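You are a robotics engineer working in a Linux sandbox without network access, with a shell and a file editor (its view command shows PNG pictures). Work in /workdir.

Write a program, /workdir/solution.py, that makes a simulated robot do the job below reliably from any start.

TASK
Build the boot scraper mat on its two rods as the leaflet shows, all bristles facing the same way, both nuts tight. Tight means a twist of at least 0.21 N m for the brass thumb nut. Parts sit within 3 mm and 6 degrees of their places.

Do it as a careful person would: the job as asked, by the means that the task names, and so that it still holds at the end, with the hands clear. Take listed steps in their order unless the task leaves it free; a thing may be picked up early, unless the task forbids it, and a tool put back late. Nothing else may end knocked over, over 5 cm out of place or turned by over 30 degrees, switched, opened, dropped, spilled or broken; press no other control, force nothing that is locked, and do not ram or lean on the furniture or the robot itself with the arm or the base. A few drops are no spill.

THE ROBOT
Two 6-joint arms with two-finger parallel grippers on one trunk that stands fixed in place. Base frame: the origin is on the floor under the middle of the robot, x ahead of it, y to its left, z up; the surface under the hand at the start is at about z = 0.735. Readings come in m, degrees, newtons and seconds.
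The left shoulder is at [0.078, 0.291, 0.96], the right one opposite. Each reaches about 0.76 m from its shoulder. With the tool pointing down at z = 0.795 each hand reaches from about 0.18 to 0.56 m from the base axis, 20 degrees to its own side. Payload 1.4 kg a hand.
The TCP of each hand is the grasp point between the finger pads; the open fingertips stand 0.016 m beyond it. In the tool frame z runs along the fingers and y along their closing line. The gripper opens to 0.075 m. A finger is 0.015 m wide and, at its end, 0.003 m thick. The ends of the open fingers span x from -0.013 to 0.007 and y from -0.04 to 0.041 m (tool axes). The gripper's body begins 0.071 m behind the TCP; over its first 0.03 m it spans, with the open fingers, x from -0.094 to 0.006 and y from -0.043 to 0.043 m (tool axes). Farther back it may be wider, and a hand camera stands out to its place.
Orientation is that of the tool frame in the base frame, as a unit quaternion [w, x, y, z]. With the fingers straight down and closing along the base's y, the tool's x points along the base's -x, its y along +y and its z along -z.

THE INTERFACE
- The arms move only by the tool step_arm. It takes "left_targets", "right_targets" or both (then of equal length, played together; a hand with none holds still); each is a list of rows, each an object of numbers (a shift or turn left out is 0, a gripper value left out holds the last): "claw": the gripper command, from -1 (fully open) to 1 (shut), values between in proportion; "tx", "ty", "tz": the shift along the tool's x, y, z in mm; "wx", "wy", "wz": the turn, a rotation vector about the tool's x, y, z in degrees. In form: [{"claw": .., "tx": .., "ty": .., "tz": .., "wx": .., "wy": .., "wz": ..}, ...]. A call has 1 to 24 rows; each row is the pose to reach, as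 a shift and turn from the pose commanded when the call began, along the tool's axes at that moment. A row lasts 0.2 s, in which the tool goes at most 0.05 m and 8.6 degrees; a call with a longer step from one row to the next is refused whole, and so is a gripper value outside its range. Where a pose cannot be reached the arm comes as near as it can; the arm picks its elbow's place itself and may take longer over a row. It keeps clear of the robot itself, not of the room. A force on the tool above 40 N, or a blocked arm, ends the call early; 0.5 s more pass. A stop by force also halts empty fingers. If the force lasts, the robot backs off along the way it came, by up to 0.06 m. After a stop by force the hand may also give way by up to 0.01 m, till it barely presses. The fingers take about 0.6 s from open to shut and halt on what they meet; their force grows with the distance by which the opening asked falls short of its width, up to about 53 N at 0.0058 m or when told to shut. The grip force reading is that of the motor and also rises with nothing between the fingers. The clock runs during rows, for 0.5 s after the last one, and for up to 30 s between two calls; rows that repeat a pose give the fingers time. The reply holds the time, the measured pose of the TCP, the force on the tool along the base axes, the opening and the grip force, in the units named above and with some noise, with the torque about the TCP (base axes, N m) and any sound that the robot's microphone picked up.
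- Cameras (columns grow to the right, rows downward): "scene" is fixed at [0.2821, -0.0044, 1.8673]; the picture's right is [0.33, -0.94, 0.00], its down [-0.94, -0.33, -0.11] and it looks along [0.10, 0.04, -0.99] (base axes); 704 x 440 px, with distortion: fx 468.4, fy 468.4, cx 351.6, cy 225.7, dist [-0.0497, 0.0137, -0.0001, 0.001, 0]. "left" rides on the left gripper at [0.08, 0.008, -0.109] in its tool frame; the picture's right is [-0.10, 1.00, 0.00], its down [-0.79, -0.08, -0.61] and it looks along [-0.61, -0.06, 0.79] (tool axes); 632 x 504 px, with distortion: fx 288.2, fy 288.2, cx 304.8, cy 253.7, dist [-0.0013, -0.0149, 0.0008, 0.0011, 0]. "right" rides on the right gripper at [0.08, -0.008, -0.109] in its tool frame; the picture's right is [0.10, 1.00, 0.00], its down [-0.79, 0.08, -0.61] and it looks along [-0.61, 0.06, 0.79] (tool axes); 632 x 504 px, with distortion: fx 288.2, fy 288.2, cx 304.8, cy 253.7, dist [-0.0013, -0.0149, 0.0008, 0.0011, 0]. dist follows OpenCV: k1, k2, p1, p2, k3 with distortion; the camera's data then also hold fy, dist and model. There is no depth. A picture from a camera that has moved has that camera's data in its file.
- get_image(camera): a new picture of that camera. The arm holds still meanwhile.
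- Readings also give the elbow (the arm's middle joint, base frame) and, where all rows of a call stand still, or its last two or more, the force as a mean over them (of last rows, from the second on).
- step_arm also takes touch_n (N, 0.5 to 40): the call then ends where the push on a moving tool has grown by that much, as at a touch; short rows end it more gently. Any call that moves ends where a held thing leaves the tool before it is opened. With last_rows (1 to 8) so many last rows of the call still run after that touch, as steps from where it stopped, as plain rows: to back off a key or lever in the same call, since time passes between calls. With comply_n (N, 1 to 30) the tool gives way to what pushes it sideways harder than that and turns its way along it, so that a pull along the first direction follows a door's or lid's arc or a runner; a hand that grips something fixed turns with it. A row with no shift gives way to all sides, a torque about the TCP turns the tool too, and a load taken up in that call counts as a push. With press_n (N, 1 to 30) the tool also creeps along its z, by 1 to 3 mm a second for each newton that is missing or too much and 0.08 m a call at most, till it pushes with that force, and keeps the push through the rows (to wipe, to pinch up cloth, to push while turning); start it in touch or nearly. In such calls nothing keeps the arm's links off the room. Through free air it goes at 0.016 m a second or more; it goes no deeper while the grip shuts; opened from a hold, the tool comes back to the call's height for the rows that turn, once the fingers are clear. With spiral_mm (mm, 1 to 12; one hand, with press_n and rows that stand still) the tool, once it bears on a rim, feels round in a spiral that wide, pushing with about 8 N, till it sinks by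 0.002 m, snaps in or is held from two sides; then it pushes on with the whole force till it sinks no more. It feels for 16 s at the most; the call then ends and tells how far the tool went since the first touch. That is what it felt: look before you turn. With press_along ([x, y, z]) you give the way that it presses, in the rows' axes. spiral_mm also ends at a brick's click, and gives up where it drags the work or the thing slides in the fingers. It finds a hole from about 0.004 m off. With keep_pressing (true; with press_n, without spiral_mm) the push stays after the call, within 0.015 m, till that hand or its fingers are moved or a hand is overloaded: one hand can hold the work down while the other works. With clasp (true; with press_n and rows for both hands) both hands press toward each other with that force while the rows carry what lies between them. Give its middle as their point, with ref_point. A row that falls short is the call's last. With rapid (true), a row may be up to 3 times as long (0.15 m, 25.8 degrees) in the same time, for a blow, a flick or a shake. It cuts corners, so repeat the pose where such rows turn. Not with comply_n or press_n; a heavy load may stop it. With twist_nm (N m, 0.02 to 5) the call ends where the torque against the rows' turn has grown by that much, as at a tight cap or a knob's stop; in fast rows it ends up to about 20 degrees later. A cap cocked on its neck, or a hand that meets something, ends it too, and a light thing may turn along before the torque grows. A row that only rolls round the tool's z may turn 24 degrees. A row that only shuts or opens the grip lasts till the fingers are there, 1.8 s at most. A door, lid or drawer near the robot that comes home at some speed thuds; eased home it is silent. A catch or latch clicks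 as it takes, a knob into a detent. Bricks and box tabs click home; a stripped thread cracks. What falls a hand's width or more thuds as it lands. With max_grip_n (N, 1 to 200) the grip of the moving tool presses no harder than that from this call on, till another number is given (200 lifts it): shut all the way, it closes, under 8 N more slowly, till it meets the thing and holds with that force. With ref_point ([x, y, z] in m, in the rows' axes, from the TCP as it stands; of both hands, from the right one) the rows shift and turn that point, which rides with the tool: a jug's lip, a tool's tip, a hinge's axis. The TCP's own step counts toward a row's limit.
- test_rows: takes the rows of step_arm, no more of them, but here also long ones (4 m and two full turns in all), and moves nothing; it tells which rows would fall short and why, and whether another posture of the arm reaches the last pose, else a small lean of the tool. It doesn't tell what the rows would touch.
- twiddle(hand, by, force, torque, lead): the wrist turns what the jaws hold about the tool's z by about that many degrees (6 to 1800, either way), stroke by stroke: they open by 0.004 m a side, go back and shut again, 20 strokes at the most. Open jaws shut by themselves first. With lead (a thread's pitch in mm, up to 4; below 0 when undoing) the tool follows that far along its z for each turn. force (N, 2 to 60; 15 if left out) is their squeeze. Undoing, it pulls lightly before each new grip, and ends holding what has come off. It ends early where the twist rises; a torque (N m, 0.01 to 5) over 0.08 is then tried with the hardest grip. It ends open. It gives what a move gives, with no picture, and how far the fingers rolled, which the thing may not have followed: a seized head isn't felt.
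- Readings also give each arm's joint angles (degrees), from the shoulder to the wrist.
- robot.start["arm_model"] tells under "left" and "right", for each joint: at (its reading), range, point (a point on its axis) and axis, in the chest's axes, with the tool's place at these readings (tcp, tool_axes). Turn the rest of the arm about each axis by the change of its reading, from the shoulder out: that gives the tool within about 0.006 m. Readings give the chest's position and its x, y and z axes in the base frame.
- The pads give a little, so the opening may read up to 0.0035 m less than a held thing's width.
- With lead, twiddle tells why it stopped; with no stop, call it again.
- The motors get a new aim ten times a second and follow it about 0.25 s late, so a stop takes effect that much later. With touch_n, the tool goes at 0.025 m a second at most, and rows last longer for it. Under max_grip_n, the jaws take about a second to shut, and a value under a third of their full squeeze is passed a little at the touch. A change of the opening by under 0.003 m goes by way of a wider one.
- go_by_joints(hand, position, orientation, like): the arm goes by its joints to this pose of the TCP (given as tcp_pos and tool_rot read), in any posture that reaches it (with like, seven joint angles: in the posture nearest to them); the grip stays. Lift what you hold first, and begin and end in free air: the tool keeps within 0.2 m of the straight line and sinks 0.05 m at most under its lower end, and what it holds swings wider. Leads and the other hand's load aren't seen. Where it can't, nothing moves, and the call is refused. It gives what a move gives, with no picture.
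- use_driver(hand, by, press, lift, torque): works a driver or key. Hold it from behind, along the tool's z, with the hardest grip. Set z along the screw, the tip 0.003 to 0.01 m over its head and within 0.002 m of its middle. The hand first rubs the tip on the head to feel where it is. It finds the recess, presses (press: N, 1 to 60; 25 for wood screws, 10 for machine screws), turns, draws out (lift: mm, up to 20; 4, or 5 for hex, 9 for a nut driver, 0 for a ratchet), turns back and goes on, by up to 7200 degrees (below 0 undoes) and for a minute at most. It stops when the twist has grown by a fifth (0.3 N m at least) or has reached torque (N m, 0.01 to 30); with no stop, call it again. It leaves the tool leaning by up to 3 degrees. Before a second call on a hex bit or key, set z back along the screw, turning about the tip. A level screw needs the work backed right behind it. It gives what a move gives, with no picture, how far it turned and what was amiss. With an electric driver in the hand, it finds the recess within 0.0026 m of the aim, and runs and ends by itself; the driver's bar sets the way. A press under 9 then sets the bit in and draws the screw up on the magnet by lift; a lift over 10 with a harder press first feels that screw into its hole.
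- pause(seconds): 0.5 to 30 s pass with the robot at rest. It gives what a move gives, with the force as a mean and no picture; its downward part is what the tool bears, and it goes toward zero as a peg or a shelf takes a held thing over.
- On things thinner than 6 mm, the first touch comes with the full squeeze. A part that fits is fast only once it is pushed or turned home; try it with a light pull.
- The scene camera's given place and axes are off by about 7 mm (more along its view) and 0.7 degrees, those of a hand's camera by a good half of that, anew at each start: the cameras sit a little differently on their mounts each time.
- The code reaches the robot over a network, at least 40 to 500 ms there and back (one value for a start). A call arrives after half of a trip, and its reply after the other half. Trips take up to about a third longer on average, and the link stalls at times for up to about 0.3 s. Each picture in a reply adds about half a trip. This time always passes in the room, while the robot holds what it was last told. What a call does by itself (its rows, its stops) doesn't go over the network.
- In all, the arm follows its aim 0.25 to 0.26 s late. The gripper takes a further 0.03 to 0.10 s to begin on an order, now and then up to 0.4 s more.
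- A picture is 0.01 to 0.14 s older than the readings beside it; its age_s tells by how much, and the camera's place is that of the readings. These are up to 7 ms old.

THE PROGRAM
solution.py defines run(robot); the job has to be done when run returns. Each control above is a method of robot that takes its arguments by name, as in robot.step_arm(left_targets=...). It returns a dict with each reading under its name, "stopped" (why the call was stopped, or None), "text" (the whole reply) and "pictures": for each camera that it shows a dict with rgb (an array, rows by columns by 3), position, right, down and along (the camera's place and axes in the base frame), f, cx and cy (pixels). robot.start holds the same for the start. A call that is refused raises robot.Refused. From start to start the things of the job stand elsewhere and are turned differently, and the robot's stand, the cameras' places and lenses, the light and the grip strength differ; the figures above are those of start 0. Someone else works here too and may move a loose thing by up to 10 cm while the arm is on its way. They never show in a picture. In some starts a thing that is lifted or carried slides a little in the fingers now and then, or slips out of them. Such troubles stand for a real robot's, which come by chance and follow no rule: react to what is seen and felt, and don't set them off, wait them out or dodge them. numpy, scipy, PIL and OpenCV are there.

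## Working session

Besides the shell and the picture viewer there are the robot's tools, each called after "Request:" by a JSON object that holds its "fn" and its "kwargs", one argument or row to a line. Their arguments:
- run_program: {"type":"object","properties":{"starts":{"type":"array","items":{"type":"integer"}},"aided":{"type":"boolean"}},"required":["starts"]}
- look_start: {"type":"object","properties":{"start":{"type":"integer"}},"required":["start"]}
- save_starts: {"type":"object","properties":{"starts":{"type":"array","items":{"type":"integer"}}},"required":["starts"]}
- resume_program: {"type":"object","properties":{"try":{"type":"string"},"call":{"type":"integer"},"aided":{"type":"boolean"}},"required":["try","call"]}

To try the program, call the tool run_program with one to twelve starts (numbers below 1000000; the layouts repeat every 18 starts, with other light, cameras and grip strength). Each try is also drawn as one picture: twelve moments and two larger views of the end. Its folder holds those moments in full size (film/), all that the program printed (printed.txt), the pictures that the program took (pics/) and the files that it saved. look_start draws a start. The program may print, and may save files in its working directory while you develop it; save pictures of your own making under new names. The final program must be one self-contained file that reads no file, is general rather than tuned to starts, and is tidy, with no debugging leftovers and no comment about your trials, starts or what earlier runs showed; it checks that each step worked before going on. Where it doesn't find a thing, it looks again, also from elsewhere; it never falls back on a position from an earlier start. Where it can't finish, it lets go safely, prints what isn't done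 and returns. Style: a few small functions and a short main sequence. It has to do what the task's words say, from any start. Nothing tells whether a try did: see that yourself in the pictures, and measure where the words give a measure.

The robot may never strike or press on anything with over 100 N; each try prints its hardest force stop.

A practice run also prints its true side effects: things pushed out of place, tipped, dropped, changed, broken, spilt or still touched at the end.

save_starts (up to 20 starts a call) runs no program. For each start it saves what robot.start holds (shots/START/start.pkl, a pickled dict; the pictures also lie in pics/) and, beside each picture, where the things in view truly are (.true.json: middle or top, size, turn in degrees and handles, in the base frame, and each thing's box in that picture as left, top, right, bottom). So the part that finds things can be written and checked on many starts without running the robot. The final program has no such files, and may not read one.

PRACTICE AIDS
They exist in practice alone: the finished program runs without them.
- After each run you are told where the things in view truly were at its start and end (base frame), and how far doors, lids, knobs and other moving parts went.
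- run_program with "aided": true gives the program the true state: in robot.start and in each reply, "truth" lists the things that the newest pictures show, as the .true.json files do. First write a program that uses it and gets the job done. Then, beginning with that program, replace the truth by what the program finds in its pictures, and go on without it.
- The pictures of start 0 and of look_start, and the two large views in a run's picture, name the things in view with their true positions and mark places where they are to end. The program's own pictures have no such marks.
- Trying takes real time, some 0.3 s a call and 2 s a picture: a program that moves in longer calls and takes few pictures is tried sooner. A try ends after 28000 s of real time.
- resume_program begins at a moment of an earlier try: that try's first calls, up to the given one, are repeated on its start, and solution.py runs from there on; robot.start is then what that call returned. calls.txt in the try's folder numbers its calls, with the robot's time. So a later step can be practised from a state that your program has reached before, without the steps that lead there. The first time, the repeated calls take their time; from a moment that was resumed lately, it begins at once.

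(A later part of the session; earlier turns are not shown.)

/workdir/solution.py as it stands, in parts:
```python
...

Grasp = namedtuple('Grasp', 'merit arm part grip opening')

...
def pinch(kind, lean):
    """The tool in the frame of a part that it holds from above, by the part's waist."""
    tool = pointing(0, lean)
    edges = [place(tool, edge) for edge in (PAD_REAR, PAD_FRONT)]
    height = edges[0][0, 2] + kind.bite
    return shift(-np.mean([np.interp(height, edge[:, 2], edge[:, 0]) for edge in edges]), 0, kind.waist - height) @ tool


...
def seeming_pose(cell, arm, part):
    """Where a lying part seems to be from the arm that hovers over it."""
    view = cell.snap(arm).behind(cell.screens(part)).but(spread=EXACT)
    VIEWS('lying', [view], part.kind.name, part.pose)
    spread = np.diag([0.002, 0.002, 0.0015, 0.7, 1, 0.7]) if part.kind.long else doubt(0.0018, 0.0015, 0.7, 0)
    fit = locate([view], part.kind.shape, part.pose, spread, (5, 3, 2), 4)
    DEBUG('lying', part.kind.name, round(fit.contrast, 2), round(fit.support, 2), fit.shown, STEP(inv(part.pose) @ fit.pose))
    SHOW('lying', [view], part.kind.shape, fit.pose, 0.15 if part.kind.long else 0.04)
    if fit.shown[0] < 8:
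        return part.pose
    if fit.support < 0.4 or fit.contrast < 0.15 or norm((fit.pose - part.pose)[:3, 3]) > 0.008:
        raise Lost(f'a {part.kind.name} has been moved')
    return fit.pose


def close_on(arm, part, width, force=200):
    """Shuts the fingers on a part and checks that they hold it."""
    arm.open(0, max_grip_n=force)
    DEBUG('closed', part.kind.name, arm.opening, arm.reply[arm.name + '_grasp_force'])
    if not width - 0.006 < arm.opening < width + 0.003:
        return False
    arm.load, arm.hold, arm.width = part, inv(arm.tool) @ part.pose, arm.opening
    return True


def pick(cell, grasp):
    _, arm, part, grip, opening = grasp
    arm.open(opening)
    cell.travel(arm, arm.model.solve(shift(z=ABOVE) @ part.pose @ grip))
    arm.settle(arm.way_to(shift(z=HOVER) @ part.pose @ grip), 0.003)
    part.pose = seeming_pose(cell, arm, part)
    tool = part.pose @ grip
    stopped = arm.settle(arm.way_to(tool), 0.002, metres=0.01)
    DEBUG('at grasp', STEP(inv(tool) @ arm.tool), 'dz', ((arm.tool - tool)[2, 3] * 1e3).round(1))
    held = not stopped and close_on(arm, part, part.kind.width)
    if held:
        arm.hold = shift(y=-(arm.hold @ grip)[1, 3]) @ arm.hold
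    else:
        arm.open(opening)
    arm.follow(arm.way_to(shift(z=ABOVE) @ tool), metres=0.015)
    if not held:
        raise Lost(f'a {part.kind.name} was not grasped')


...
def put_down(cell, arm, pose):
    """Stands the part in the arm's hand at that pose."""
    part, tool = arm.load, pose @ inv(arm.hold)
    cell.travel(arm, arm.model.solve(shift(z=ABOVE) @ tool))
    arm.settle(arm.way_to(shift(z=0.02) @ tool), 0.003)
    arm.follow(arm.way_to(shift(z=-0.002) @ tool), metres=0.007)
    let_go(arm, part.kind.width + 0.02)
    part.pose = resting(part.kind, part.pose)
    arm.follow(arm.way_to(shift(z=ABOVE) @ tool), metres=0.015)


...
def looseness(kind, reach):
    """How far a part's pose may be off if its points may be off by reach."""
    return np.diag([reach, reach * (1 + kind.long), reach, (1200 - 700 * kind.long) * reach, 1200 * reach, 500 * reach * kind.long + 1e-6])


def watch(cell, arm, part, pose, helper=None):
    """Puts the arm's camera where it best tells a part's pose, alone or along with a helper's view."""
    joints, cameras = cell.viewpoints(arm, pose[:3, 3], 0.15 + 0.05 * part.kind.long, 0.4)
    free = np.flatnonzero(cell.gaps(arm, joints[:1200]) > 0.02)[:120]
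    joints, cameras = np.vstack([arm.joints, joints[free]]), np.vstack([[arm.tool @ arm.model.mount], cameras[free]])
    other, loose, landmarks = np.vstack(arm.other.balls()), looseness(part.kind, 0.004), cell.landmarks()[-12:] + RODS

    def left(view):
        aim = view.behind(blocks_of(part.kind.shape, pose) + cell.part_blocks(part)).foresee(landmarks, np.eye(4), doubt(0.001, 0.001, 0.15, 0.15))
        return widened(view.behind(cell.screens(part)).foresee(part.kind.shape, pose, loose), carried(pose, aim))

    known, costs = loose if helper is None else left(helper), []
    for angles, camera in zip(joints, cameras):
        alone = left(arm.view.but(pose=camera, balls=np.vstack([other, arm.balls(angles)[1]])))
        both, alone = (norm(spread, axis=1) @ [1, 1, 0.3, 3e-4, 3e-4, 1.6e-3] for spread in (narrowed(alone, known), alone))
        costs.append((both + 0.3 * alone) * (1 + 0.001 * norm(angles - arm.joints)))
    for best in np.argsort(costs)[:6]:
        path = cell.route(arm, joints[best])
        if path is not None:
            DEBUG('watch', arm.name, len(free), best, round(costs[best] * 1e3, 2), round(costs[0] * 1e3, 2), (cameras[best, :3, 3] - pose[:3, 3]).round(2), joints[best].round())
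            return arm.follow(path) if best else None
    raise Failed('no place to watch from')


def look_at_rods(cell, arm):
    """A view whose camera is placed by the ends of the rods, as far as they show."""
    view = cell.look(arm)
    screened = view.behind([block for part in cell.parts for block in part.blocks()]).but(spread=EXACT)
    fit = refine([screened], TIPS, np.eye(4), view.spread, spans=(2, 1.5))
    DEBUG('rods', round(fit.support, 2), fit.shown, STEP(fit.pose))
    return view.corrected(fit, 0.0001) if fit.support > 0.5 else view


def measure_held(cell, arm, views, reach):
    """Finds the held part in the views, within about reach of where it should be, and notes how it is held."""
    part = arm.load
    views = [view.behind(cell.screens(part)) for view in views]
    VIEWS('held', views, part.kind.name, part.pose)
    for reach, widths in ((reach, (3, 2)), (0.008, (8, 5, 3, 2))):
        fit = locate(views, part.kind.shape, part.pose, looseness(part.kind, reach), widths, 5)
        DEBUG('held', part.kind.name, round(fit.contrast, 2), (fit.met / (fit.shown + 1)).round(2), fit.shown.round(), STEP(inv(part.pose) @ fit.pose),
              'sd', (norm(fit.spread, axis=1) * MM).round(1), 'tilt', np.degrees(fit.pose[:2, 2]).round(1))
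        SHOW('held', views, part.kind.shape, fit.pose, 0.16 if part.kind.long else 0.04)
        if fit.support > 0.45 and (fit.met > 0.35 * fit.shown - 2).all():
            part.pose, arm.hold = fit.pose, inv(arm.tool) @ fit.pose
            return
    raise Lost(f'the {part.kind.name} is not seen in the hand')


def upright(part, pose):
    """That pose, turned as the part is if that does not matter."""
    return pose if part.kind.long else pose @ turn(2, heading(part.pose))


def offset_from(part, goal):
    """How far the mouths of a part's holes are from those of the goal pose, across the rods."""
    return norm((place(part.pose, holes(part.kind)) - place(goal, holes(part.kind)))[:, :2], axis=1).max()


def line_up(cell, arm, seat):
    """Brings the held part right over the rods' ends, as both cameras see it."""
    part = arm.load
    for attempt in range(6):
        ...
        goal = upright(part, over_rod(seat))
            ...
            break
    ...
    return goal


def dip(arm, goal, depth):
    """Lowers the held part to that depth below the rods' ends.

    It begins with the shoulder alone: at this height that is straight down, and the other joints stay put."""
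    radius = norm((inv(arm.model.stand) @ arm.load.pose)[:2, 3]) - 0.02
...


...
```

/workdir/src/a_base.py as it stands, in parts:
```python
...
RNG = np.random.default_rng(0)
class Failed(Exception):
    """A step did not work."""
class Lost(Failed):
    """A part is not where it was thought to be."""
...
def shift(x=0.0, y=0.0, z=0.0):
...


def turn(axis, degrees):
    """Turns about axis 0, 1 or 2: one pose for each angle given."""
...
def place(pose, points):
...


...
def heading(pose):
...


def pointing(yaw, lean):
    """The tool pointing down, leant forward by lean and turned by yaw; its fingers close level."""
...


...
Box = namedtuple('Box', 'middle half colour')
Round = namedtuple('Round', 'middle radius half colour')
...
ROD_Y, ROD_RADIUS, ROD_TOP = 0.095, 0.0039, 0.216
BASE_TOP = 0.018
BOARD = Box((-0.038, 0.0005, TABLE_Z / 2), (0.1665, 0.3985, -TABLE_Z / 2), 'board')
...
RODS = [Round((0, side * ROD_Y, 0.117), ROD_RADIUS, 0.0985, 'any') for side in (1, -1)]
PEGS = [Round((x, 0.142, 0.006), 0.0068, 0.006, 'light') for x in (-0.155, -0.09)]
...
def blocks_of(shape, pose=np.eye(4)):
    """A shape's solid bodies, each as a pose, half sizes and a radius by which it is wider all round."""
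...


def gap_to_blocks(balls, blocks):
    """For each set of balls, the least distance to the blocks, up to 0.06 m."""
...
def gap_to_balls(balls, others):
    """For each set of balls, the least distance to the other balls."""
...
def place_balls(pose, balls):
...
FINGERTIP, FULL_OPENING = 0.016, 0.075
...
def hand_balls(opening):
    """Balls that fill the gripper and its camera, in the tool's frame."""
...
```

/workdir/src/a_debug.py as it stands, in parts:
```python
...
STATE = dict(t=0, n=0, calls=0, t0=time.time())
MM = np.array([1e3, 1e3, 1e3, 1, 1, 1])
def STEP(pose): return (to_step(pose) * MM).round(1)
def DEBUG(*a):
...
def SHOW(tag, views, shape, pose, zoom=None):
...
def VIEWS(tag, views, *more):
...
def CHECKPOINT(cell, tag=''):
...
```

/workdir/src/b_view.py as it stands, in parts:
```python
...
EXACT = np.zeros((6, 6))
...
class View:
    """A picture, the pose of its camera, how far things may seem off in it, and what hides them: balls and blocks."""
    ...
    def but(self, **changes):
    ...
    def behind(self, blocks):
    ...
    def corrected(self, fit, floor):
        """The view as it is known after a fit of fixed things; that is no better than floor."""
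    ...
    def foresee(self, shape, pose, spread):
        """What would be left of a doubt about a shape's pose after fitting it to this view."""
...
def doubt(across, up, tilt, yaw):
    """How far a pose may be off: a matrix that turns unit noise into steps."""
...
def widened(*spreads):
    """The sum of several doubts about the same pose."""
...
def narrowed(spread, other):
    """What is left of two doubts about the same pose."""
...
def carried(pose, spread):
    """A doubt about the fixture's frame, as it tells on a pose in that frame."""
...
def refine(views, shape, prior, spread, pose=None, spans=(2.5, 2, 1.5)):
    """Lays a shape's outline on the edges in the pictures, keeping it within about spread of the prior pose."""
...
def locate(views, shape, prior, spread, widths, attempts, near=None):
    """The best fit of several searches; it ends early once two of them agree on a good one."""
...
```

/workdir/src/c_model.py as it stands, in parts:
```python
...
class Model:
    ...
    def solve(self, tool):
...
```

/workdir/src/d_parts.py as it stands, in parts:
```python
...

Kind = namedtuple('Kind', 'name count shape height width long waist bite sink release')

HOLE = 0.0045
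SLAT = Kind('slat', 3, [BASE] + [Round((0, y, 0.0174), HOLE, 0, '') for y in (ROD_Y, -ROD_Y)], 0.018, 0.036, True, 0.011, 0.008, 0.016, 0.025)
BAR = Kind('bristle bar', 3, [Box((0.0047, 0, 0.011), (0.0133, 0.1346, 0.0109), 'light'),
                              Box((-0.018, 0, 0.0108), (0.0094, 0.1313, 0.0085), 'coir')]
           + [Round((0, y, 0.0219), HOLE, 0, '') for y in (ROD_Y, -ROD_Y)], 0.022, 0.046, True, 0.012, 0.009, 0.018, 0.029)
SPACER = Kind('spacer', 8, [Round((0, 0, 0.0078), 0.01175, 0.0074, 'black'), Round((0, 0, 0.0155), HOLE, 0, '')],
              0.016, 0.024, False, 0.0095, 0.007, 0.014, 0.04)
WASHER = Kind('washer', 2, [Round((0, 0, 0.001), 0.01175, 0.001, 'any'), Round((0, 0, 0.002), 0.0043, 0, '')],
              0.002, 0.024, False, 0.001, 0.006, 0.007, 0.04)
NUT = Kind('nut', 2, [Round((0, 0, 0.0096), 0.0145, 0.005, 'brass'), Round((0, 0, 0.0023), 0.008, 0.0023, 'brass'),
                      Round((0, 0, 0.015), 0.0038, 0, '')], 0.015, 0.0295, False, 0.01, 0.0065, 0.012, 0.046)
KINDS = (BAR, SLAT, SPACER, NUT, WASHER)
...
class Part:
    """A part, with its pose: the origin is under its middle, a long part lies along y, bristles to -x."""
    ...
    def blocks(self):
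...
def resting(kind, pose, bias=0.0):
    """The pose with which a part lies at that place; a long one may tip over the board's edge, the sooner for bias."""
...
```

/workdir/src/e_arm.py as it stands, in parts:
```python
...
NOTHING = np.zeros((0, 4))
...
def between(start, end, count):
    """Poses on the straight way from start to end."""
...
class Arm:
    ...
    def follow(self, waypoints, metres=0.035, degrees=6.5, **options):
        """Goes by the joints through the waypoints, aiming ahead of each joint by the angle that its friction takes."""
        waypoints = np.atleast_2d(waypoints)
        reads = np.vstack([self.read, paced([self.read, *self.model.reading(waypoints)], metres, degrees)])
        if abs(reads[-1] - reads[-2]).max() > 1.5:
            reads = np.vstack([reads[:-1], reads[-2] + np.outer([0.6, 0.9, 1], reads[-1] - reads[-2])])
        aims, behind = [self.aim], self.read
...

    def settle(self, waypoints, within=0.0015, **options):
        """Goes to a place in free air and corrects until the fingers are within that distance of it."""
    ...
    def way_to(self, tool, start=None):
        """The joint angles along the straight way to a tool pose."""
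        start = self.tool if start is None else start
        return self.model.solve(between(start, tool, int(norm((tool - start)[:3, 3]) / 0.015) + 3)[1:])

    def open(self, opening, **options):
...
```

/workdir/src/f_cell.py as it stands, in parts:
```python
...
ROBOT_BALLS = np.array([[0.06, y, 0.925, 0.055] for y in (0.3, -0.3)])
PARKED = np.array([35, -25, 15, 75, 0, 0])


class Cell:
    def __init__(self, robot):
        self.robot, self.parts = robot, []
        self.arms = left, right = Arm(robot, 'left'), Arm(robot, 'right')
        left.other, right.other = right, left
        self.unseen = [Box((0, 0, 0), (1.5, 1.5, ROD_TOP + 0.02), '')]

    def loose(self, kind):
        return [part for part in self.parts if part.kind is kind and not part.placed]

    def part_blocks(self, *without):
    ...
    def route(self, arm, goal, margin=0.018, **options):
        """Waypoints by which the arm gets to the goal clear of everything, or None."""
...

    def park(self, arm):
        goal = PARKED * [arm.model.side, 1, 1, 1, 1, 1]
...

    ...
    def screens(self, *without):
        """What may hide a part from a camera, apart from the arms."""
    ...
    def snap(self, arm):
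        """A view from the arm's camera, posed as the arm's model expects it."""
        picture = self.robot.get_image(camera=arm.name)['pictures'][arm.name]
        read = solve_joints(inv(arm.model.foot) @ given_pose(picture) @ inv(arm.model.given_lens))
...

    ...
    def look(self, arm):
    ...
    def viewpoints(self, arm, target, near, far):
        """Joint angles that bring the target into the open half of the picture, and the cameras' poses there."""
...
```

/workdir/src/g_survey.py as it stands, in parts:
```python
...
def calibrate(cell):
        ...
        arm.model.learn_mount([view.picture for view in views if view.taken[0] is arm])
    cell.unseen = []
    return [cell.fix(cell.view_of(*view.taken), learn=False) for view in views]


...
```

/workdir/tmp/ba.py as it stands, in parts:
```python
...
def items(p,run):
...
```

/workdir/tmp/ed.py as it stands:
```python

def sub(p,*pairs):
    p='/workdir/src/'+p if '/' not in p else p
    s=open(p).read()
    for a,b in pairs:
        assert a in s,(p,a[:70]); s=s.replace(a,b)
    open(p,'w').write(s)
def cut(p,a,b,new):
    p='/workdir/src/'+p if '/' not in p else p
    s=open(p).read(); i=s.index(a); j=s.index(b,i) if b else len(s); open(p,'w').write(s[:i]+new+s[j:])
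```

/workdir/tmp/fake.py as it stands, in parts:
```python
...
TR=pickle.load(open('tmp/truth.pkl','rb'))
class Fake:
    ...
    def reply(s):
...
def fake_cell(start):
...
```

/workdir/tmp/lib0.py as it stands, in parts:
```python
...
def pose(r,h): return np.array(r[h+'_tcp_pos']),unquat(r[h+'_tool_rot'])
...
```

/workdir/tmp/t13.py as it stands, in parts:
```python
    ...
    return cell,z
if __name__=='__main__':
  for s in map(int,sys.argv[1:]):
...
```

```bash
cd /workdir && cat > src/h_pick.py <<'EOF'


# ---------------------------------------------------------------- picking up and putting down

Grasp = namedtuple('Grasp', 'merit arm part grip opening')

PAD_REAR = np.array([(0.007, 0, 0.016), (0.007, 0, -0.02)])
PAD_FRONT = np.array([(0.007, 0, 0.016), (-0.004, 0, 0.016), (-0.02, 0, 0), (-0.039, 0, -0.02)])
ABOVE, HOVER = 0.075, 0.035
YAWS = np.arange(-180, 180, 10)
BACK = shift(z=-0.055)
HARD = 200


def pinch(kind, lean):
    """The tool in the frame of a part that it holds from above, by the part's waist."""
    tool = pointing(0, lean)
    edges = [place(tool, edge) for edge in (PAD_REAR, PAD_FRONT)]
    height = edges[0][0, 2] + kind.bite
    return shift(-np.mean([np.interp(height, edge[:, 2], edge[:, 0]) for edge in edges]), 0, kind.waist - height) @ tool


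def top_grips(kind, leans=(0, 15, 30)):
    """Tool poses, in the part's frame, for taking it from above: a round one from any side, a long one beside its middle."""
    if kind.long:
        return np.array([shift(0.018 - kind.width / 2, y) @ turn(2, yaw) @ pinch(kind, lean)
                         for y in (-0.1, -0.08, -0.06, 0.06, 0.08, 0.1) for yaw in (90, -90) for lean in leans])
    return np.array([turn(2, YAWS) @ pinch(kind, lean) for lean in leans]).reshape(-1, 4, 4)


def reach_merit(cell, arm, tools, heights, **options):
    """For each tool pose, raised by each of the heights: the least gap, capped by the joints' room; below 0 if out of reach."""
    merits = np.full(len(tools), 0.06)
    for height in heights:
        joints = arm.model.solve(shift(z=height) @ tools)
        room = arm.model.room(joints)
        merits[room < 5] = -1
        alive = merits > 0
        if alive.any():
            gaps = cell.gaps(arm, joints[alive], alone=True, **options)
            merits[alive] = np.minimum(merits[alive], np.minimum(gaps, room[alive] / 2000))
    return merits


def rate_grips(cell, arm, part, grips):
    """The grasps of a lying part that the arm can make with these grips, the best first."""
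    grasps = []
    for play, penalty in ((0.018, 0), (0.01, 0.003)):
        opening = part.kind.width + play
        merits = reach_merit(cell, arm, part.pose @ grips, (0.005, 0.025, 0.05, ABOVE), opening=opening, cargo=NOTHING, without=[part])
        grasps += [Grasp(min(merit, 0.007) + 0.1 * merit - penalty, arm, part, grip, opening)
                   for merit, grip in zip(merits, grips) if merit > 0.002]
        if len(grasps) > 3:
            break
    return sorted(grasps, key=lambda grasp: -grasp.merit)


def all_grasps(cell, parts, **options):
    grasps = [grasp for arm, part in product(cell.arms, parts) for grasp in rate_grips(cell, arm, part, top_grips(part.kind, **options))]
    return sorted(grasps, key=lambda grasp: -grasp.merit)


def seeming_pose(cell, arm, part):
    """Where a lying part seems to be from the arm that hovers over it."""
    view = cell.snap(arm).behind(cell.screens(part)).but(spread=EXACT)
    VIEWS('lying', [view], part.kind.name, part.pose)
    spread = np.diag([0.002, 0.002, 0.0015, 0.7, 1, 0.7]) if part.kind.long else doubt(0.0018, 0.0015, 0.7, 0)
    fit = locate([view], part.kind.shape, part.pose, spread, (5, 3, 2), 4)
    DEBUG('lying', part.kind.name, round(fit.contrast, 2), round(fit.support, 2), fit.shown, STEP(inv(part.pose) @ fit.pose))
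    SHOW('lying', [view], part.kind.shape, fit.pose, 0.15 if part.kind.long else 0.04)
    if fit.shown[0] < 8:
        return part.pose
    if fit.support < 0.4 or fit.contrast < 0.15 or norm((fit.pose - part.pose)[:3, 3]) > 0.009:
        raise Lost(f'a {part.kind.name} is not where it was')
    return fit.pose


def close_on(arm, part, width, force=HARD):
    """Shuts the fingers on a part and tells whether they hold it."""
    arm.open(0, max_grip_n=force)
    DEBUG('closed', part.kind.name, arm.opening, arm.reply[arm.name + '_grasp_force'])
    if not width - 0.006 < arm.opening < width + 0.003:
        return False
    arm.load, arm.hold, arm.width = part, inv(arm.tool) @ part.pose, arm.opening
    return True


def withdraw(arm, opening, step=BACK):
    """Lets go and moves the hand away by a step along its own axes."""
    arm.load, arm.sag = None, np.zeros(6)
    arm.open(opening, max_grip_n=HARD)
    arm.follow(arm.way_to(arm.tool @ step), metres=0.012)


def upward(arm, height=ABOVE):
    """The step, along the tool's axes, that lifts the hand."""
    return inv(arm.tool) @ shift(z=height) @ arm.tool


def pick(cell, grasp):
    _, arm, part, grip, opening = grasp
    DEBUG('pick', arm.name, part.kind.name, round(grasp.merit * 1e3, 1), STEP(part.pose), 'tool z', (part.pose @ grip)[:3, 2].round(2), opening)
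    arm.open(opening)
    above = arm.model.solve(shift(z=ABOVE) @ part.pose @ grip)
    cell.make_room(arm, np.array([above, arm.model.solve(part.pose @ grip)]))
    cell.travel(arm, above)
    arm.settle(arm.way_to(shift(z=HOVER) @ part.pose @ grip), 0.003)
    part.pose = seeming_pose(cell, arm, part)
    stopped = arm.settle(arm.way_to(part.pose @ grip), 0.002, metres=0.01)
    DEBUG('at grasp', STEP(inv(part.pose @ grip) @ arm.tool), 'dz', ((arm.tool - part.pose @ grip)[2, 3] * 1e3).round(1))
    if stopped or not close_on(arm, part, part.kind.width):
        withdraw(arm, opening, upward(arm))
        raise Lost(f'a {part.kind.name} was not grasped')
    arm.hold = shift(y=-(arm.hold @ grip)[1, 3]) @ arm.hold
    arm.follow(arm.way_to(arm.tool @ upward(arm)), metres=0.015)


def free_spots(cell, arm, part, grip):
    """Poses on the board, clear of everything, at which the arm can put a part down with this grip; the handiest first."""
    count = 4000
    poses = turn(2, RNG.uniform(-180, 180, count))
    poses[:, :2, 3] = RNG.uniform((-0.2, -0.4), (0.12, 0.4), (count, 2))
    balls = place_balls(poses, part.balls())
    on_board = (abs(balls[..., :2] - BOARD.middle[:2]) < np.subtract(BOARD.half[:2], 0.018)).all((1, 2))
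    gaps = gap_to_blocks(balls, cell.screens(part) + blocks_of(PEGS + [stack_to(ROD_TOP, 0.035)]))
    costs = norm(poses[:, :2, 3] - (-0.11, 0), axis=1) - 5 * np.minimum(gaps, 0.04)
    poses = poses[[k for k in np.argsort(costs) if on_board[k] and gaps[k] > 0.015][:600]]
    if not len(poses):
        return poses
    merits = reach_merit(cell, arm, poses @ grip, (0.005, 0.03, ABOVE), opening=part.kind.width + 0.018, cargo=NOTHING, without=[part])
    return poses[merits > 0.005]


def put_down(cell, arm, pose):
    """Stands the part in the arm's hand at that pose."""
    part, tool = arm.load, pose @ inv(arm.hold)
    above = arm.model.solve(shift(z=ABOVE) @ tool)
    cell.make_room(arm, np.array([above, arm.model.solve(tool)]))
    cell.travel(arm, above)
    arm.settle(arm.way_to(shift(z=0.02) @ tool), 0.003)
    arm.follow(arm.way_to(shift(z=-0.003) @ tool), metres=0.007)
    DEBUG('put down', STEP(pose), STEP(inv(pose) @ part.pose))
    part.pose, arm.load = resting(part.kind, part.pose), None
    withdraw(arm, part.kind.width + 0.018, upward(arm))


def relocate(cell, parts, suits):
    """Moves one of the parts to a free spot that suits; tells whether there was a way to."""
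    grasps = all_grasps(cell, parts)
    for grasp in grasps[:1] + [grasps[k] for k in RNG.permutation(len(grasps))[:5]]:
        spots = free_spots(cell, grasp.arm, grasp.part, grasp.grip)
        for rank in thinned(len(spots), 15):
            if suits(Part(grasp.part.kind, spots[rank])):
                pick(cell, grasp)
                put_down(cell, grasp.arm, spots[rank])
                return True
    return False


def rescue_small_parts(cell, height):
    """Moves away the small parts that could not be taken any more once the stack has that height."""
    def can_take(part, top, **options):
        cell.keep_out = [stack_to(top)]
        grasps = all_grasps(cell, [part], **options)
        cell.keep_out = []
        return grasps and grasps[0].merit > 0.004

    for part in cell.loose(SPACER) + cell.loose(NUT):
        if (abs(part.pose[:2, 3]) < (0.13, 0.25)).all() and not can_take(part, height):
            relocate(cell, [part], lambda moved: can_take(moved, ROD_TOP, leans=[40]))
EOF
cat > src/i_thread.py <<'EOF'


# ---------------------------------------------------------------- onto the rods

OVER_TIP = 0.007
TIPS = [Round((0, rod.middle[1], ROD_TOP - 0.0205), ROD_RADIUS, 0.02, 'any') for rod in RODS]


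def over_rod(seat, height=OVER_TIP):
    return shift(*seat[:2, 3], ROD_TOP + height)


def holes(kind):
    return np.array([(0, ROD_Y, 0), (0, -ROD_Y, 0)]) * kind.long


def looseness(kind, reach):
    """How far a part's pose may be off if its points may be off by reach."""
    return np.diag([reach, reach * (1 + kind.long), reach, (1200 - 700 * kind.long) * reach, 1200 * reach, 500 * reach * kind.long + 1e-6])


def lowest_heights(cell, arm, kind, seat, grips):
    """For each grip: how near to its seat the hand can bring a part from over the rods; infinity if not even onto them."""
    top = ROD_TOP - seat[2, 3]
    options = dict(opening=kind.release, cargo=NOTHING)
    heights = np.full(len(grips), np.inf)
    going = np.flatnonzero(reach_merit(cell, arm, seat @ grips, (top + 0.035, top + 0.015), **options) > 0.003)
    for height in np.linspace(top - kind.sink, 0, int(top / 0.008) + 1):
        for step in (np.eye(4), BACK):
            merits = reach_merit(cell, arm, seat @ grips[going] @ step, [height], **options) if len(going) else np.zeros(0)
            going = going[merits > (0.005 if height < top - kind.sink else 0)]
        heights[going] = height
    return heights


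def rod_costs(cell, arm, kind, seat, grips):
    """How awkward it is to put a part on the rods with each grip: by the way left to slide, and by a cramped arm."""
    joints = arm.model.solve(over_rod(seat) @ grips)
    costs = 0.3 * lowest_heights(cell, arm, kind, seat, grips) + 0.0002 * abs(joints[:, 4])
    return np.nan_to_num(costs + 0.004 * np.maximum(16 - arm.model.room(joints), 0), nan=np.inf, posinf=np.inf)


def watch(cell, arm, part, pose, helper=None):
    """Puts the arm's camera where it best tells a part's pose, alone or along with a helper's view."""
    joints, cameras = cell.viewpoints(arm, pose[:3, 3], 0.15 + 0.05 * part.kind.long, 0.4)
    joints, cameras = np.vstack([arm.joints, joints[:1200]]), np.vstack([[arm.tool @ arm.model.mount], cameras[:1200]])
    free = np.flatnonzero(cell.gaps(arm, joints) > 0.022)[:120]
    other, loose, landmarks = np.vstack(arm.other.balls()), looseness(part.kind, 0.004), cell.landmarks()[-12:] + RODS

    def left(view):
        aim = view.behind(blocks_of(part.kind.shape, pose) + cell.part_blocks(part)).foresee(landmarks, np.eye(4), doubt(0.001, 0.001, 0.15, 0.15))
        return widened(view.behind(cell.screens(part)).foresee(part.kind.shape, pose, loose), carried(pose, aim))

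    known, costs = loose if helper is None else left(helper), []
    for k in free:
        alone = left(arm.view.but(pose=cameras[k], balls=np.vstack([other, arm.balls(joints[k])[1]])))
        both, alone = (norm(spread, axis=1) @ [1, 1, 0.3, 3e-4, 3e-4, 1.6e-3] for spread in (narrowed(alone, known), alone))
        costs.append((both + 0.3 * alone) * (1 + 0.001 * norm(joints[k] - arm.joints)))
    for k in free[np.argsort(costs)[:8]]:
        path = cell.route(arm, joints[k])
        if path is not None:
            DEBUG('watch', arm.name, len(free), k, round(costs[list(free).index(k)] * 1e3, 2), (cameras[k, :3, 3] - pose[:3, 3]).round(2), joints[k].round())
            return arm.follow(path) if k else None
    raise Failed(f'the {arm.name} arm has no place to watch from')


def look_at_rods(cell, arm):
    """A view whose camera is placed by the ends of the rods, as far as they show."""
    view = cell.look(arm)
    screened = view.behind([block for part in cell.parts for block in part.blocks()]).but(spread=EXACT)
    fit = refine([screened], TIPS, np.eye(4), view.spread, spans=(2, 1.5))
    DEBUG('rods', round(fit.support, 2), fit.shown, STEP(fit.pose))
    return view.corrected(fit, 0.0001) if fit.support > 0.5 else view


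def measure_held(cell, arm, reach, look=look_at_rods):
    """Finds the held part with both cameras, within about reach of where it should be, and notes how it is held."""
    part = arm.load
    views = [look(cell, eye).behind(cell.screens(part)) for eye in (arm, arm.other)]
    part.pose = arm.tool @ arm.hold
    VIEWS('held', views, part.kind.name, part.pose)
    for reach, widths in ((reach, (3, 2)), (0.008, (8, 5, 3, 2))):
        fit = locate(views, part.kind.shape, part.pose, looseness(part.kind, reach), widths, 5)
        DEBUG('held', part.kind.name, round(fit.contrast, 2), (fit.met / (fit.shown + 1)).round(2), fit.shown.round(), STEP(inv(part.pose) @ fit.pose),
              'sd', (norm(fit.spread, axis=1) * MM).round(1), 'tilt', np.degrees(fit.pose[:2, 2]).round(1))
        SHOW('held', views, part.kind.shape, fit.pose, 0.16 if part.kind.long else 0.04)
        if fit.support > 0.45 and (fit.met > 0.35 * fit.shown - 2).all():
            part.pose, arm.hold = fit.pose, inv(arm.tool) @ fit.pose
            return
    raise Failed(f'the {part.kind.name} is not seen in the hand')


def upright(part, pose):
    """That pose, turned as the part is if that does not matter."""
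    return pose if part.kind.long else pose @ turn(2, heading(part.pose))


def offset_from(part, goal):
    """How far the mouths of a part's holes are from those of the goal pose, across the rods."""
    return norm((place(part.pose, holes(part.kind)) - place(goal, holes(part.kind)))[:, :2], axis=1).max()


def line_up(cell, arm, seat):
    """Brings the held part right over the rods' ends, as both cameras see it."""
    part = arm.load
    for attempt in range(6):
        measure_held(cell, arm, 0.0015 if attempt else 0.003)
        goal = upright(part, over_rod(seat))
        DEBUG('offset', round(offset_from(part, goal) * 1e3, 1), STEP(inv(goal) @ part.pose))
        level = abs(part.pose[2, :2]).max() < 0.035 and abs(part.pose[2, 3] - goal[2, 3]) < 0.004
        if attempt and level and offset_from(part, goal) < 0.001 + 0.00015 * attempt:
            break
        arm.settle(arm.way_to(goal @ inv(arm.hold))[-1], 0.001)
    return goal


def dip(arm, goal, depth):
    """Lowers the held part to that depth below the rods' ends.

    It begins with the shoulder alone: at this height that is straight down, and the other joints stay put."""
    radius = norm((inv(arm.model.stand) @ arm.load.pose)[:2, 3]) - 0.02
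    entered = arm.joints + [0, np.degrees((arm.load.pose[2, 3] - ROD_TOP + 0.004) / radius), 0, 0, 0, 0]
    arm.follow([entered, arm.way_to(shift(z=-OVER_TIP - depth) @ goal @ inv(arm.hold))[-1]], metres=0.003)


def thread(cell, arm, seat, yaw):
    """Carries the held part over the rods, turned by yaw, and dips it onto them until it is seen to be on."""
    part = arm.load
    cell.travel(arm, arm.model.solve(over_rod(seat, 0.025) @ turn(2, yaw) @ inv(arm.hold)), settle=True)
    watch(cell, arm.other, part, over_rod(seat, 0.015) @ turn(2, yaw), cell.snap(arm))
    for _ in range(4):
        goal = line_up(cell, arm, seat)
        dip(arm, goal, part.kind.sink + 0.003 * (not part.kind.long))
        measure_held(cell, arm, 0.002)
        DEBUG('dipped', STEP(inv(upright(part, over_rod(seat, 0))) @ part.pose))
        if place(part.pose, holes(part.kind))[:, 2].max() < ROD_TOP - part.kind.caught and offset_from(part, goal) < 0.003:
            return
        arm.settle(arm.way_to(goal @ inv(arm.hold)), 0.003)
    raise Failed(f'the {part.kind.name} does not go onto its rod')


def slide_down(cell, arm, seat):
    """Lowers a part on the rods as far as the hand can follow, and lets go.

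    A long part rides loose between the fingers meanwhile, since it would lock on the rods in a firm grip."""
    part, kind = arm.load, arm.load.kind
    seat, grip = upright(part, seat), inv(arm.hold)
    start = part.pose[2, 3] - seat[2, 3]
    height = min(lowest_heights(cell, arm, kind, seat, grip[None])[0], start)
    way = arm.way_to(shift(z=height) @ seat @ grip, shift(z=start) @ seat @ grip)
    cell.make_room(arm, np.vstack([way, arm.model.solve(shift(z=height) @ seat @ grip @ BACK)]))
    if kind.long:
        arm.open(kind.release)
    if start - height > 0.004:
        arm.follow(way, metres=0.008, touch_n=5)
    DEBUG('lowered', round(height, 3), STEP(inv(seat) @ part.pose))
    withdraw(arm, kind.release)
    part.pose = seat


def find_on_rods(cell, arm, part, seat):
    """Looks for a released part on its rods, first on its seat, then all the way up, and tells if it is seated."""
    kind, views = part.kind, []
    spread = np.diag([0.0007, 0.0007, 0.0015, 1, 1, 0.3 * kind.long + 1e-6])
    for eye, heights in ((arm, [0]), (arm.other, np.arange(0, ROD_TOP - seat[2, 3], 0.004))):
        watch(cell, eye, part, seat)
        views.append(cell.look(eye).behind(cell.screens(part)))
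        VIEWS('seated', views, kind.name, seat)
        fit = max((locate(views, kind.shape, shift(z=height) @ seat, spread, (3, 2), 2) for height in heights), key=lambda fit: fit.merit)
        DEBUG('seated', kind.name, round(fit.contrast, 2), (fit.met / (fit.shown + 1)).round(2), fit.shown.round(), STEP(inv(seat) @ fit.pose))
        SHOW('seated', views, kind.shape, fit.pose, 0.16 if kind.long else 0.04)
        part.pose, found = fit.pose, fit.support > 0.5 and fit.merit > 0.15
        if found and place(fit.pose, holes(kind))[:, 2].max() < seat[2, 3] + 0.0022:
            return True
    if not found:
        raise Lost(f'the {kind.name} is not seen on its rod')
    return False


def press_down(cell, part, seat):
    """Pushes on the higher end of a long part that sticks on the rods, with the shut fingers."""
    end = np.sign(part.pose[2, 1])
    pokes = np.array([shift(0, end * y, part.kind.height) @ pointing(yaw, lean) @ shift(-0.004, 0, -FINGERTIP)
                      for y in (0.06, 0.04) for lean in (60, 45, 75) for yaw in range(-60, 61, 20)])
    travel = part.pose[2, 3] - seat[2, 3]
    arm, poke, merit = max(((arm, *pair) for arm in cell.arms for pair in zip(pokes, reach_merit(
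        cell, arm, seat @ pokes, (travel + 0.02, travel, max(travel - 0.015, 0)), opening=0, cargo=NOTHING, without=[part]))), key=lambda entry: entry[2])
    if merit < 0.003:
        raise Failed(f'the {part.kind.name} sticks on the rods, out of reach')
    arm.open(0, max_grip_n=20)
    cell.travel(arm, arm.model.solve(shift(z=travel + 0.025) @ seat @ poke))
    arm.follow(arm.way_to(shift(z=max(travel - 0.04, -0.015)) @ seat @ poke), metres=0.008, touch_n=12)
    withdraw(arm, 0, upward(arm, 0.03) @ BACK)
EOF
cat > src/j_long.py <<'EOF'


# ---------------------------------------------------------------- long parts: from above into a level hand

MEETING_OPENING = 0.055


def side_grips(cell, arm, kind, seat):
    """The grips from the front, one finger on top and one below, that get a long part onto the rods, with their costs."""
    grips = np.array([shift(0.002, 0, kind.height / 2) @ pointing(yaw, 90) @ turn(2, roll) @ shift(z=-0.011)
                      for yaw in range(-40, 41, 5) for roll in (90, -90)])
    grips = grips[gap_to_blocks(place_balls(grips, hand_balls(MEETING_OPENING)), blocks_of(kind.shape)) > 0.008]
    costs = rod_costs(cell, arm, kind, seat, grips) + 0.012 * abs(grips[:, 1, 2])
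    return [(cost, grip) for cost, grip in zip(costs, grips) if np.isfinite(cost)]


def meeting_poses(cell, giver, part, top, side):
    """Poses in which a long part can pass from a grip from above to the other hand's grip from the front, the best first."""
    taker, count = giver.other, 12000
    poses = turn(2, RNG.uniform(-180, 180, count)) @ turn(1, RNG.normal(15, 30, count)) @ turn(0, RNG.normal(0, 25, count))
    poses[:, :3, 3] = place(giver.model.base, RNG.uniform((0.22, -0.25, 0.82), (0.52, 0.25, 1.1), (count, 3)))
    rooms = np.full(count, 20.0)
    for (arm, grip), step in product(((taker, side), (giver, top)), (np.eye(4), BACK)):
        rooms = np.minimum(rooms, arm.model.room(arm.model.solve(poses @ grip @ step)))
        poses, rooms = poses[rooms > 8], rooms[rooms > 8]
    merits = rooms / 200 - poses[:, 2, 3] + 0.3 * poses[:, 2, 2] - 0.3 * norm(poses[:, :2, 3] - part.pose[:2, 3], axis=1)
    poses, cargo = poses[np.argsort(-merits)[:150]], place_balls(inv(top), part.balls())
    for arm, tool, load in ((giver, top, cargo), (giver, top @ BACK, NOTHING), (taker, side, NOTHING), (taker, side @ BACK, NOTHING)):
        if len(poses):
            poses = poses[cell.gaps(arm, arm.model.solve(poses @ tool), MEETING_OPENING, load, [part], alone=True) > 0.02]

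    def apart(pose):
        links, hand = giver.balls(giver.model.solve(pose @ top), MEETING_OPENING, cargo)
        other_links, other_hand = taker.balls(taker.model.solve(pose @ side), MEETING_OPENING)
        return min(gap_to_balls(links, np.vstack([other_links, other_hand])), gap_to_balls(hand, other_links))

    return [pose for pose in poses[:40] if apart(pose) > 0.028]


def plan_meeting(cell, grasps, sides, choice_of=1):
    """The best grasp from above that can be passed on, the part's half turn, the other hand's grip and the meeting's poses."""
    choices = []
    for grasp in grasps:
        for (cost, side), flip in product(sides[grasp.arm.other], (0,) if grasp.part.kind is BAR else (0, 180)):
            top = turn(2, flip) @ grasp.grip
            apart = gap_to_balls(*(place_balls(grip, MEETING_HAND) for grip in (top, side)))
            if apart > 0.016:
                choices.append((cost - 8 * grasp.merit + 0.6 * abs(top[1, 3]) - 2 * min(apart, 0.028), grasp, flip, side))
    choices.sort(key=lambda choice: choice[0])
    for rank in thinned(len(choices), 60):
        _, grasp, flip, side = choices[rank]
        poses = meeting_poses(cell, grasp.arm, grasp.part, turn(2, flip) @ grasp.grip, side)
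        if len(poses) >= choice_of:
            return grasp, flip, side, poses
    return None


def long_planner(cell, kind, seat):
    """A function that gives the best grasp among some long parts for getting one to that seat, or None."""
    sides = {arm: side_grips(cell, arm, kind, seat) for arm in cell.arms}
    return lambda parts: (plan_meeting(cell, all_grasps(cell, parts), sides, 6) or [None])[0]


def hand_over(cell, giver, seat):
    """Passes a long part that is held from above to the other hand."""
    taker, part = giver.other, giver.load
    plan = plan_meeting(cell, [Grasp(0, giver, part, inv(giver.hold), 0)], {taker: side_grips(cell, taker, part.kind, seat)})
    if plan is None:
        raise Failed(f'the {part.kind.name} cannot be passed to the other hand')
    _, flip, side, poses = plan
    DEBUG('meeting', giver.name, STEP(inv(giver.hold)), flip, STEP(side), len(poses), STEP(poses[0]))
    giver.hold = giver.hold @ turn(2, flip)
    cell.travel(giver, giver.model.solve(poses[0] @ inv(giver.hold)))
    taker.open(MEETING_OPENING)
    cell.travel(taker, taker.model.solve(part.pose @ side @ BACK), settle=True)
    measure_held(cell, giver, 0.003, Cell.look)
    stopped = taker.follow(taker.way_to(part.pose @ side), metres=0.01)
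    DEBUG('at side', STEP(inv(part.pose @ side) @ taker.tool))
    if stopped or not close_on(taker, part, part.kind.height):
        withdraw(taker, MEETING_OPENING)
        raise Failed(f'the other hand did not get hold of the {part.kind.name}')
    withdraw(giver, part.kind.width + 0.025)
EOF
cat > src/k_nut.py <<'EOF'


# ---------------------------------------------------------------- the nuts

PITCH, FIRST_BITE = 0.00125, 0.0045
SNUG, TIGHT = 0.15, 0.4
LIGHT = 14


def stroke_yaws(cell, arm, seat, grip):
    """The longest clockwise run of turns through which the arm can take a nut on its rod with this grip."""
    yaws = YAWS[::-1]
    free = reach_merit(cell, arm, seat @ turn(2, yaws) @ grip, (0.002, 0.02, 0.045), opening=NUT.release, cargo=NOTHING,
                       without=[part for part in cell.parts if part.kind is NUT and not part.placed]) > 0.0045
    runs = np.split(yaws[free], np.flatnonzero(np.diff(yaws[free]) != -10) + 1)
    run = max(runs, key=len)
    spare = max(len(run) - 13, 0)
    return run[spare // 2:][:13]


def twist(arm, seat):
    """The torque with which the nut resists the hand, about its rod."""
    force, moment = (np.array(arm.reply[arm.name + reading]) for reading in ('_contact_force', '_moment'))
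    return (moment + np.cross(arm.tool[:3, 3] - seat[:3, 3], force))[2]


def screw_down(cell, arm, seat):
    """Turns the nut down its rod stroke by stroke, with a light grip, then tightens it with a hard one."""
    nut, grip = arm.load, inv(arm.hold)
    yaws = stroke_yaws(cell, arm, seat, grip)
    DEBUG('strokes', yaws, STEP(grip))

    def way(turns, depth):
        return arm.model.solve(over_rod(seat, -depth) @ turn(2, turns) @ grip)

    cell.make_room(arm, way(yaws, FIRST_BITE))
    turned = 0
    while turned < 3000:
        depth = min(FIRST_BITE + PITCH * turned / 360, ROD_TOP - seat[2, 3])
        if turned:
            arm.load = None
            arm.open(NUT.release)
            arm.follow(way([yaw for yaw in yaws[::-1] if yaw > heading(nut.pose) - 5], depth), degrees=8)
            nut.pose = over_rod(seat, -depth) @ turn(2, yaws[0])
            if not close_on(arm, nut, NUT.width, HARD if snug else LIGHT):
                withdraw(arm, NUT.release, upward(arm, 0.04))
                raise Lost('the nut has left its rod')
        if turned and snug:
            for yaw in np.arange(yaws[0], yaws[-1], -2.0):
                arm.follow(way(yaw, depth))
                DEBUG('tighten', yaw, round(heading(nut.pose), 1), round(twist(arm, seat), 2))
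                if twist(arm, seat) > TIGHT:
                    arm.follow(way(yaw + 4, depth))
                    return withdraw(arm, NUT.release, upward(arm, 0.04))
        else:
            arm.follow(way(yaws, depth + 0.007 * (turned < 300)), degrees=5, twist_nm=0.2)
        turned += max(yaws[0] - heading(nut.pose), 10)
        snug = twist(arm, seat) > SNUG or arm.reply['stopped']
        DEBUG('stroke', round(turned), round(twist(arm, seat), 2), STEP(inv(over_rod(seat, -depth)) @ nut.pose))
    withdraw(arm, NUT.release, upward(arm, 0.04))
    raise Failed('the nut does not get tight')
EOF
cat > src/m_main.py <<'EOF'


# ---------------------------------------------------------------- the job

LAYERS = (BAR, SPACER, SLAT, SPACER, BAR, SPACER, SLAT, SPACER, BAR, SLAT, WASHER, NUT)
ROD_LEANS = (30, 36, 42)


def seats():
    """The leaflet's steps: each part's kind and the pose in which it is to end."""
    height = BASE_TOP
    for kind in LAYERS:
        for y in (0,) if kind.long else (ROD_Y, -ROD_Y):
            yield kind, shift(0, y, height)
        height += kind.height


def best_yaw(cell, arm, kind, seat, grip):
    """The turn with which a round part best goes onto its rod in this grip, and its cost."""
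    if kind is NUT:
        yaws = stroke_yaws(cell, arm, seat, grip)
        return (yaws[0], 0.5 / len(yaws)) if len(yaws) > 5 else (0, np.inf)
    costs = rod_costs(cell, arm, kind, seat, turn(2, YAWS) @ grip)
    return YAWS[costs.argmin()], costs.min()


def round_planner(cell, kind, seat):
    """A function that gives the best grasp among some round parts for getting one to that seat, or None.

    Parts behind the stack and near it go first."""
    costs = {(arm, lean): best_yaw(cell, arm, kind, seat, pinch(kind, lean))[1] for arm, lean in product(cell.arms, ROD_LEANS)}

    def plan(parts):
        choices = [(cost - 12 * grasp.merit - 0.2 * part.pose[0, 3], grasp)
                   for (arm, lean), cost in costs.items() if np.isfinite(cost)
                   for part in parts for grasp in rate_grips(cell, arm, part, top_grips(kind, [lean]))[:1]]
        return min(choices, key=lambda choice: choice[0], default=(0, None))[1]
    return plan


def fetch(cell, kind, seat):
    """Picks up a part for that seat, after laying it elsewhere if it lies badly, and tells which arm has it."""
    if not cell.loose(kind):
        raise Lost(f'no {kind.name} is seen')
    if kind.long:
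        rescue_small_parts(cell, seat[2, 3] + kind.height + SPACER.height)
    plan = (long_planner if kind.long else round_planner)(cell, kind, seat)
    grasp = plan(cell.loose(kind))
    if grasp is None and relocate(cell, cell.loose(kind), lambda moved: plan([moved])):
        grasp = plan(cell.loose(kind))
    if grasp is None:
        raise Lost(f'no {kind.name} can be taken')
    pick(cell, grasp)
    return grasp.arm


def mount(cell, kind, seat):
    """Gets a part of that kind onto that seat."""
    arm = next((arm for arm in cell.arms if arm.load), None) or fetch(cell, kind, seat)
    part, yaw = arm.load, 0
    if not kind.long:
        arm.hold = arm.hold @ turn(2, np.degrees(np.arctan2(-arm.hold[1, 0], arm.hold[1, 1])))
        yaw = best_yaw(cell, arm, kind, seat, inv(arm.hold))[0]
    elif abs(arm.hold[1, 2]) < 0.7:
        hand_over(cell, arm, seat)
        arm = arm.other
    thread(cell, arm, seat, yaw)
    CHECKPOINT(cell, 'threaded')
    (screw_down if kind is NUT else slide_down)(cell, arm, seat)
    part.pose = seat
    for _ in range(4):
        if find_on_rods(cell, arm, part, seat):
            part.pose, part.placed = seat, True
            return
        if kind.long:
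            press_down(cell, part, seat)
    raise Failed(f'the {kind.name} does not come down to its place')
EOF
python3 - <<'EOF'
exec(open('/workdir/tmp/ed.py').read())
sub('d_parts.py',("bite sink release'","bite sink caught release'"),("0.016, 0.025)","0.016, 0.007, 0.025)"),("0.018, 0.029)","0.018, 0.007, 0.029)"),("0.014, 0.04)","0.012, 0.006, 0.04)"),("0.007, 0.04)","0.007, 0.004, 0.04)"),("0.012, 0.046)","0.012, 0.002, 0.046)"))
sub('j_long.py',("MEETING_OPENING = 0.055\n","MEETING_OPENING = 0.055\nMEETING_HAND = hand_balls(MEETING_OPENING)\n"),("place_balls(grips, hand_balls(MEETING_OPENING))","place_balls(grips, MEETING_HAND)"))
sub('f_cell.py',("self.unseen","self.keep_out"),
('''PARKED = np.array([35, -25, 15, 75, 0, 0])
''','''PARKED = np.array([35, -25, 15, 75, 0, 0])


def stack_to(height, margin=0.0):
    """The room that the stack takes up to that height."""
    return Box((-0.005, 0, height / 2), (0.023 + margin, 0.135 + margin, height / 2), '')


def thinned(count, most):
    """Some ranks below count: all of the first ones, ever fewer of the later ones."""
    return np.unique(np.geomspace(1, count, most).astype(int)) - 1 if count else []
'''),
('''    def park(self, arm):''','''    def make_room(self, arm, joints):
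        """Parks the other arm if it would be near the arm at any of these joint angles."""
        if gap_to_balls(np.concatenate(arm.balls(joints, cargo=arm.cargo()), -2), np.vstack(arm.other.balls())).min() < 0.03:
            self.park(arm.other)

    def park(self, arm):'''))
sub('g_survey.py',("cell.unseen","cell.keep_out"))
sub('e_arm.py',('''        return self.model.solve(between(start, tool, int(norm((tool - start)[:3, 3]) / 0.015) + 3)[1:])
''','''        return self.model.solve(between(start, tool, int(norm((tool - start)[:3, 3]) / 0.015) + 3)[1:])
'''),
('''        waypoints = np.atleast_2d(waypoints)
        reads =''','''        waypoints = np.atleast_2d(waypoints)
        if np.isnan(waypoints).any():
            raise Failed(f'the {self.name} arm does not reach that far')
        reads ='''))
EOF
sed -i 's/cell.unseen/cell.keep_out/' tmp/*.py
cat > tmp/t14.py <<'EOF'
# whole job on a kinematic stand-in
from fake import *
import dev, traceback
NUTS=pickle.load(open('tmp/nuts.pkl','rb'))
STATE['loud']=False
def run_fake(s,verbose=False):
    cell=fake_cell(s); cell.keep_out=[]; robot=cell.robot
    cell.parts+=[Part(NUT,resting(NUT,shift(*p))) for p in NUTS[s]]
    for a in cell.arms: a.view=View(robot.start['pictures'][a.name],np.eye(4),np.full(3,140.))
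    def snap(self,arm): return arm.view.but(pose=arm.tool@arm.model.mount,balls=np.vstack([*arm.balls(),*arm.other.balls()]))
    Cell.snap=snap; Cell.look=snap
    dev.seeming_pose=lambda c,a,p:p.pose
    dev.measure_held=lambda *a:None
    def close(arm,part,width,force=200):
        robot.held[arm.name]=width; arm.open(0); arm.load,arm.hold,arm.width=part,inv(arm.tool)@part.pose,arm.opening; return True
    dev.close_on=close
    def found(cell,arm,part,seat): watch(cell,arm,part,seat); return True
    dev.find_on_rods=found; dev.twist=lambda a,s:1
    log=[]
    def dbg(*a):
        if verbose: print(*a)
        if a[0]=='pick': log.append('%s%s%.0f'%(a[1][0].upper(),a[2][:2],a[3]))
        if a[0]=='put down': log.append('PUT')
        if a[0]=='lowered': log.append('d%.0f'%(a[1]*1e3))
        if a[0]=='meeting': log.append('n%d'%a[5])
        if a[0]=='strokes': log.append('s%d'%(10*len(a[1])-10))
    dev.DEBUG=dbg
    for a in cell.arms: a.follow(a.joints+[0,-10,0,0,0,0])
    for kind,seat in seats():
        for k in range(3):
            try: mount(cell,kind,seat); break
            except Failed as e:
                log.append('<<%s>>'%e)
                if verbose: traceback.print_exc()
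        else: break
        log.append('|')
    print(s,np.round(TR[s][:2],2),'t%.0f n%d'%(robot.t,robot.n),' '.join(log).replace(' |','|'),flush=True)
    return cell
if __name__=='__main__':
    for s in map(int,sys.argv[1:]): run_fake(s,len(sys.argv)==2)
EOF
ls shots/0 shots/0/pics; grep -l nut shots/*/pics/*.true.json | wc -l
```

```text
shots/0:
pics
start.pkl

shots/0/pics:
000_left.json
000_left.png
000_left.true.json
000_right.json
000_right.png
000_right.true.json
000_scene.json
000_scene.png
000_scene.true.json
0
```

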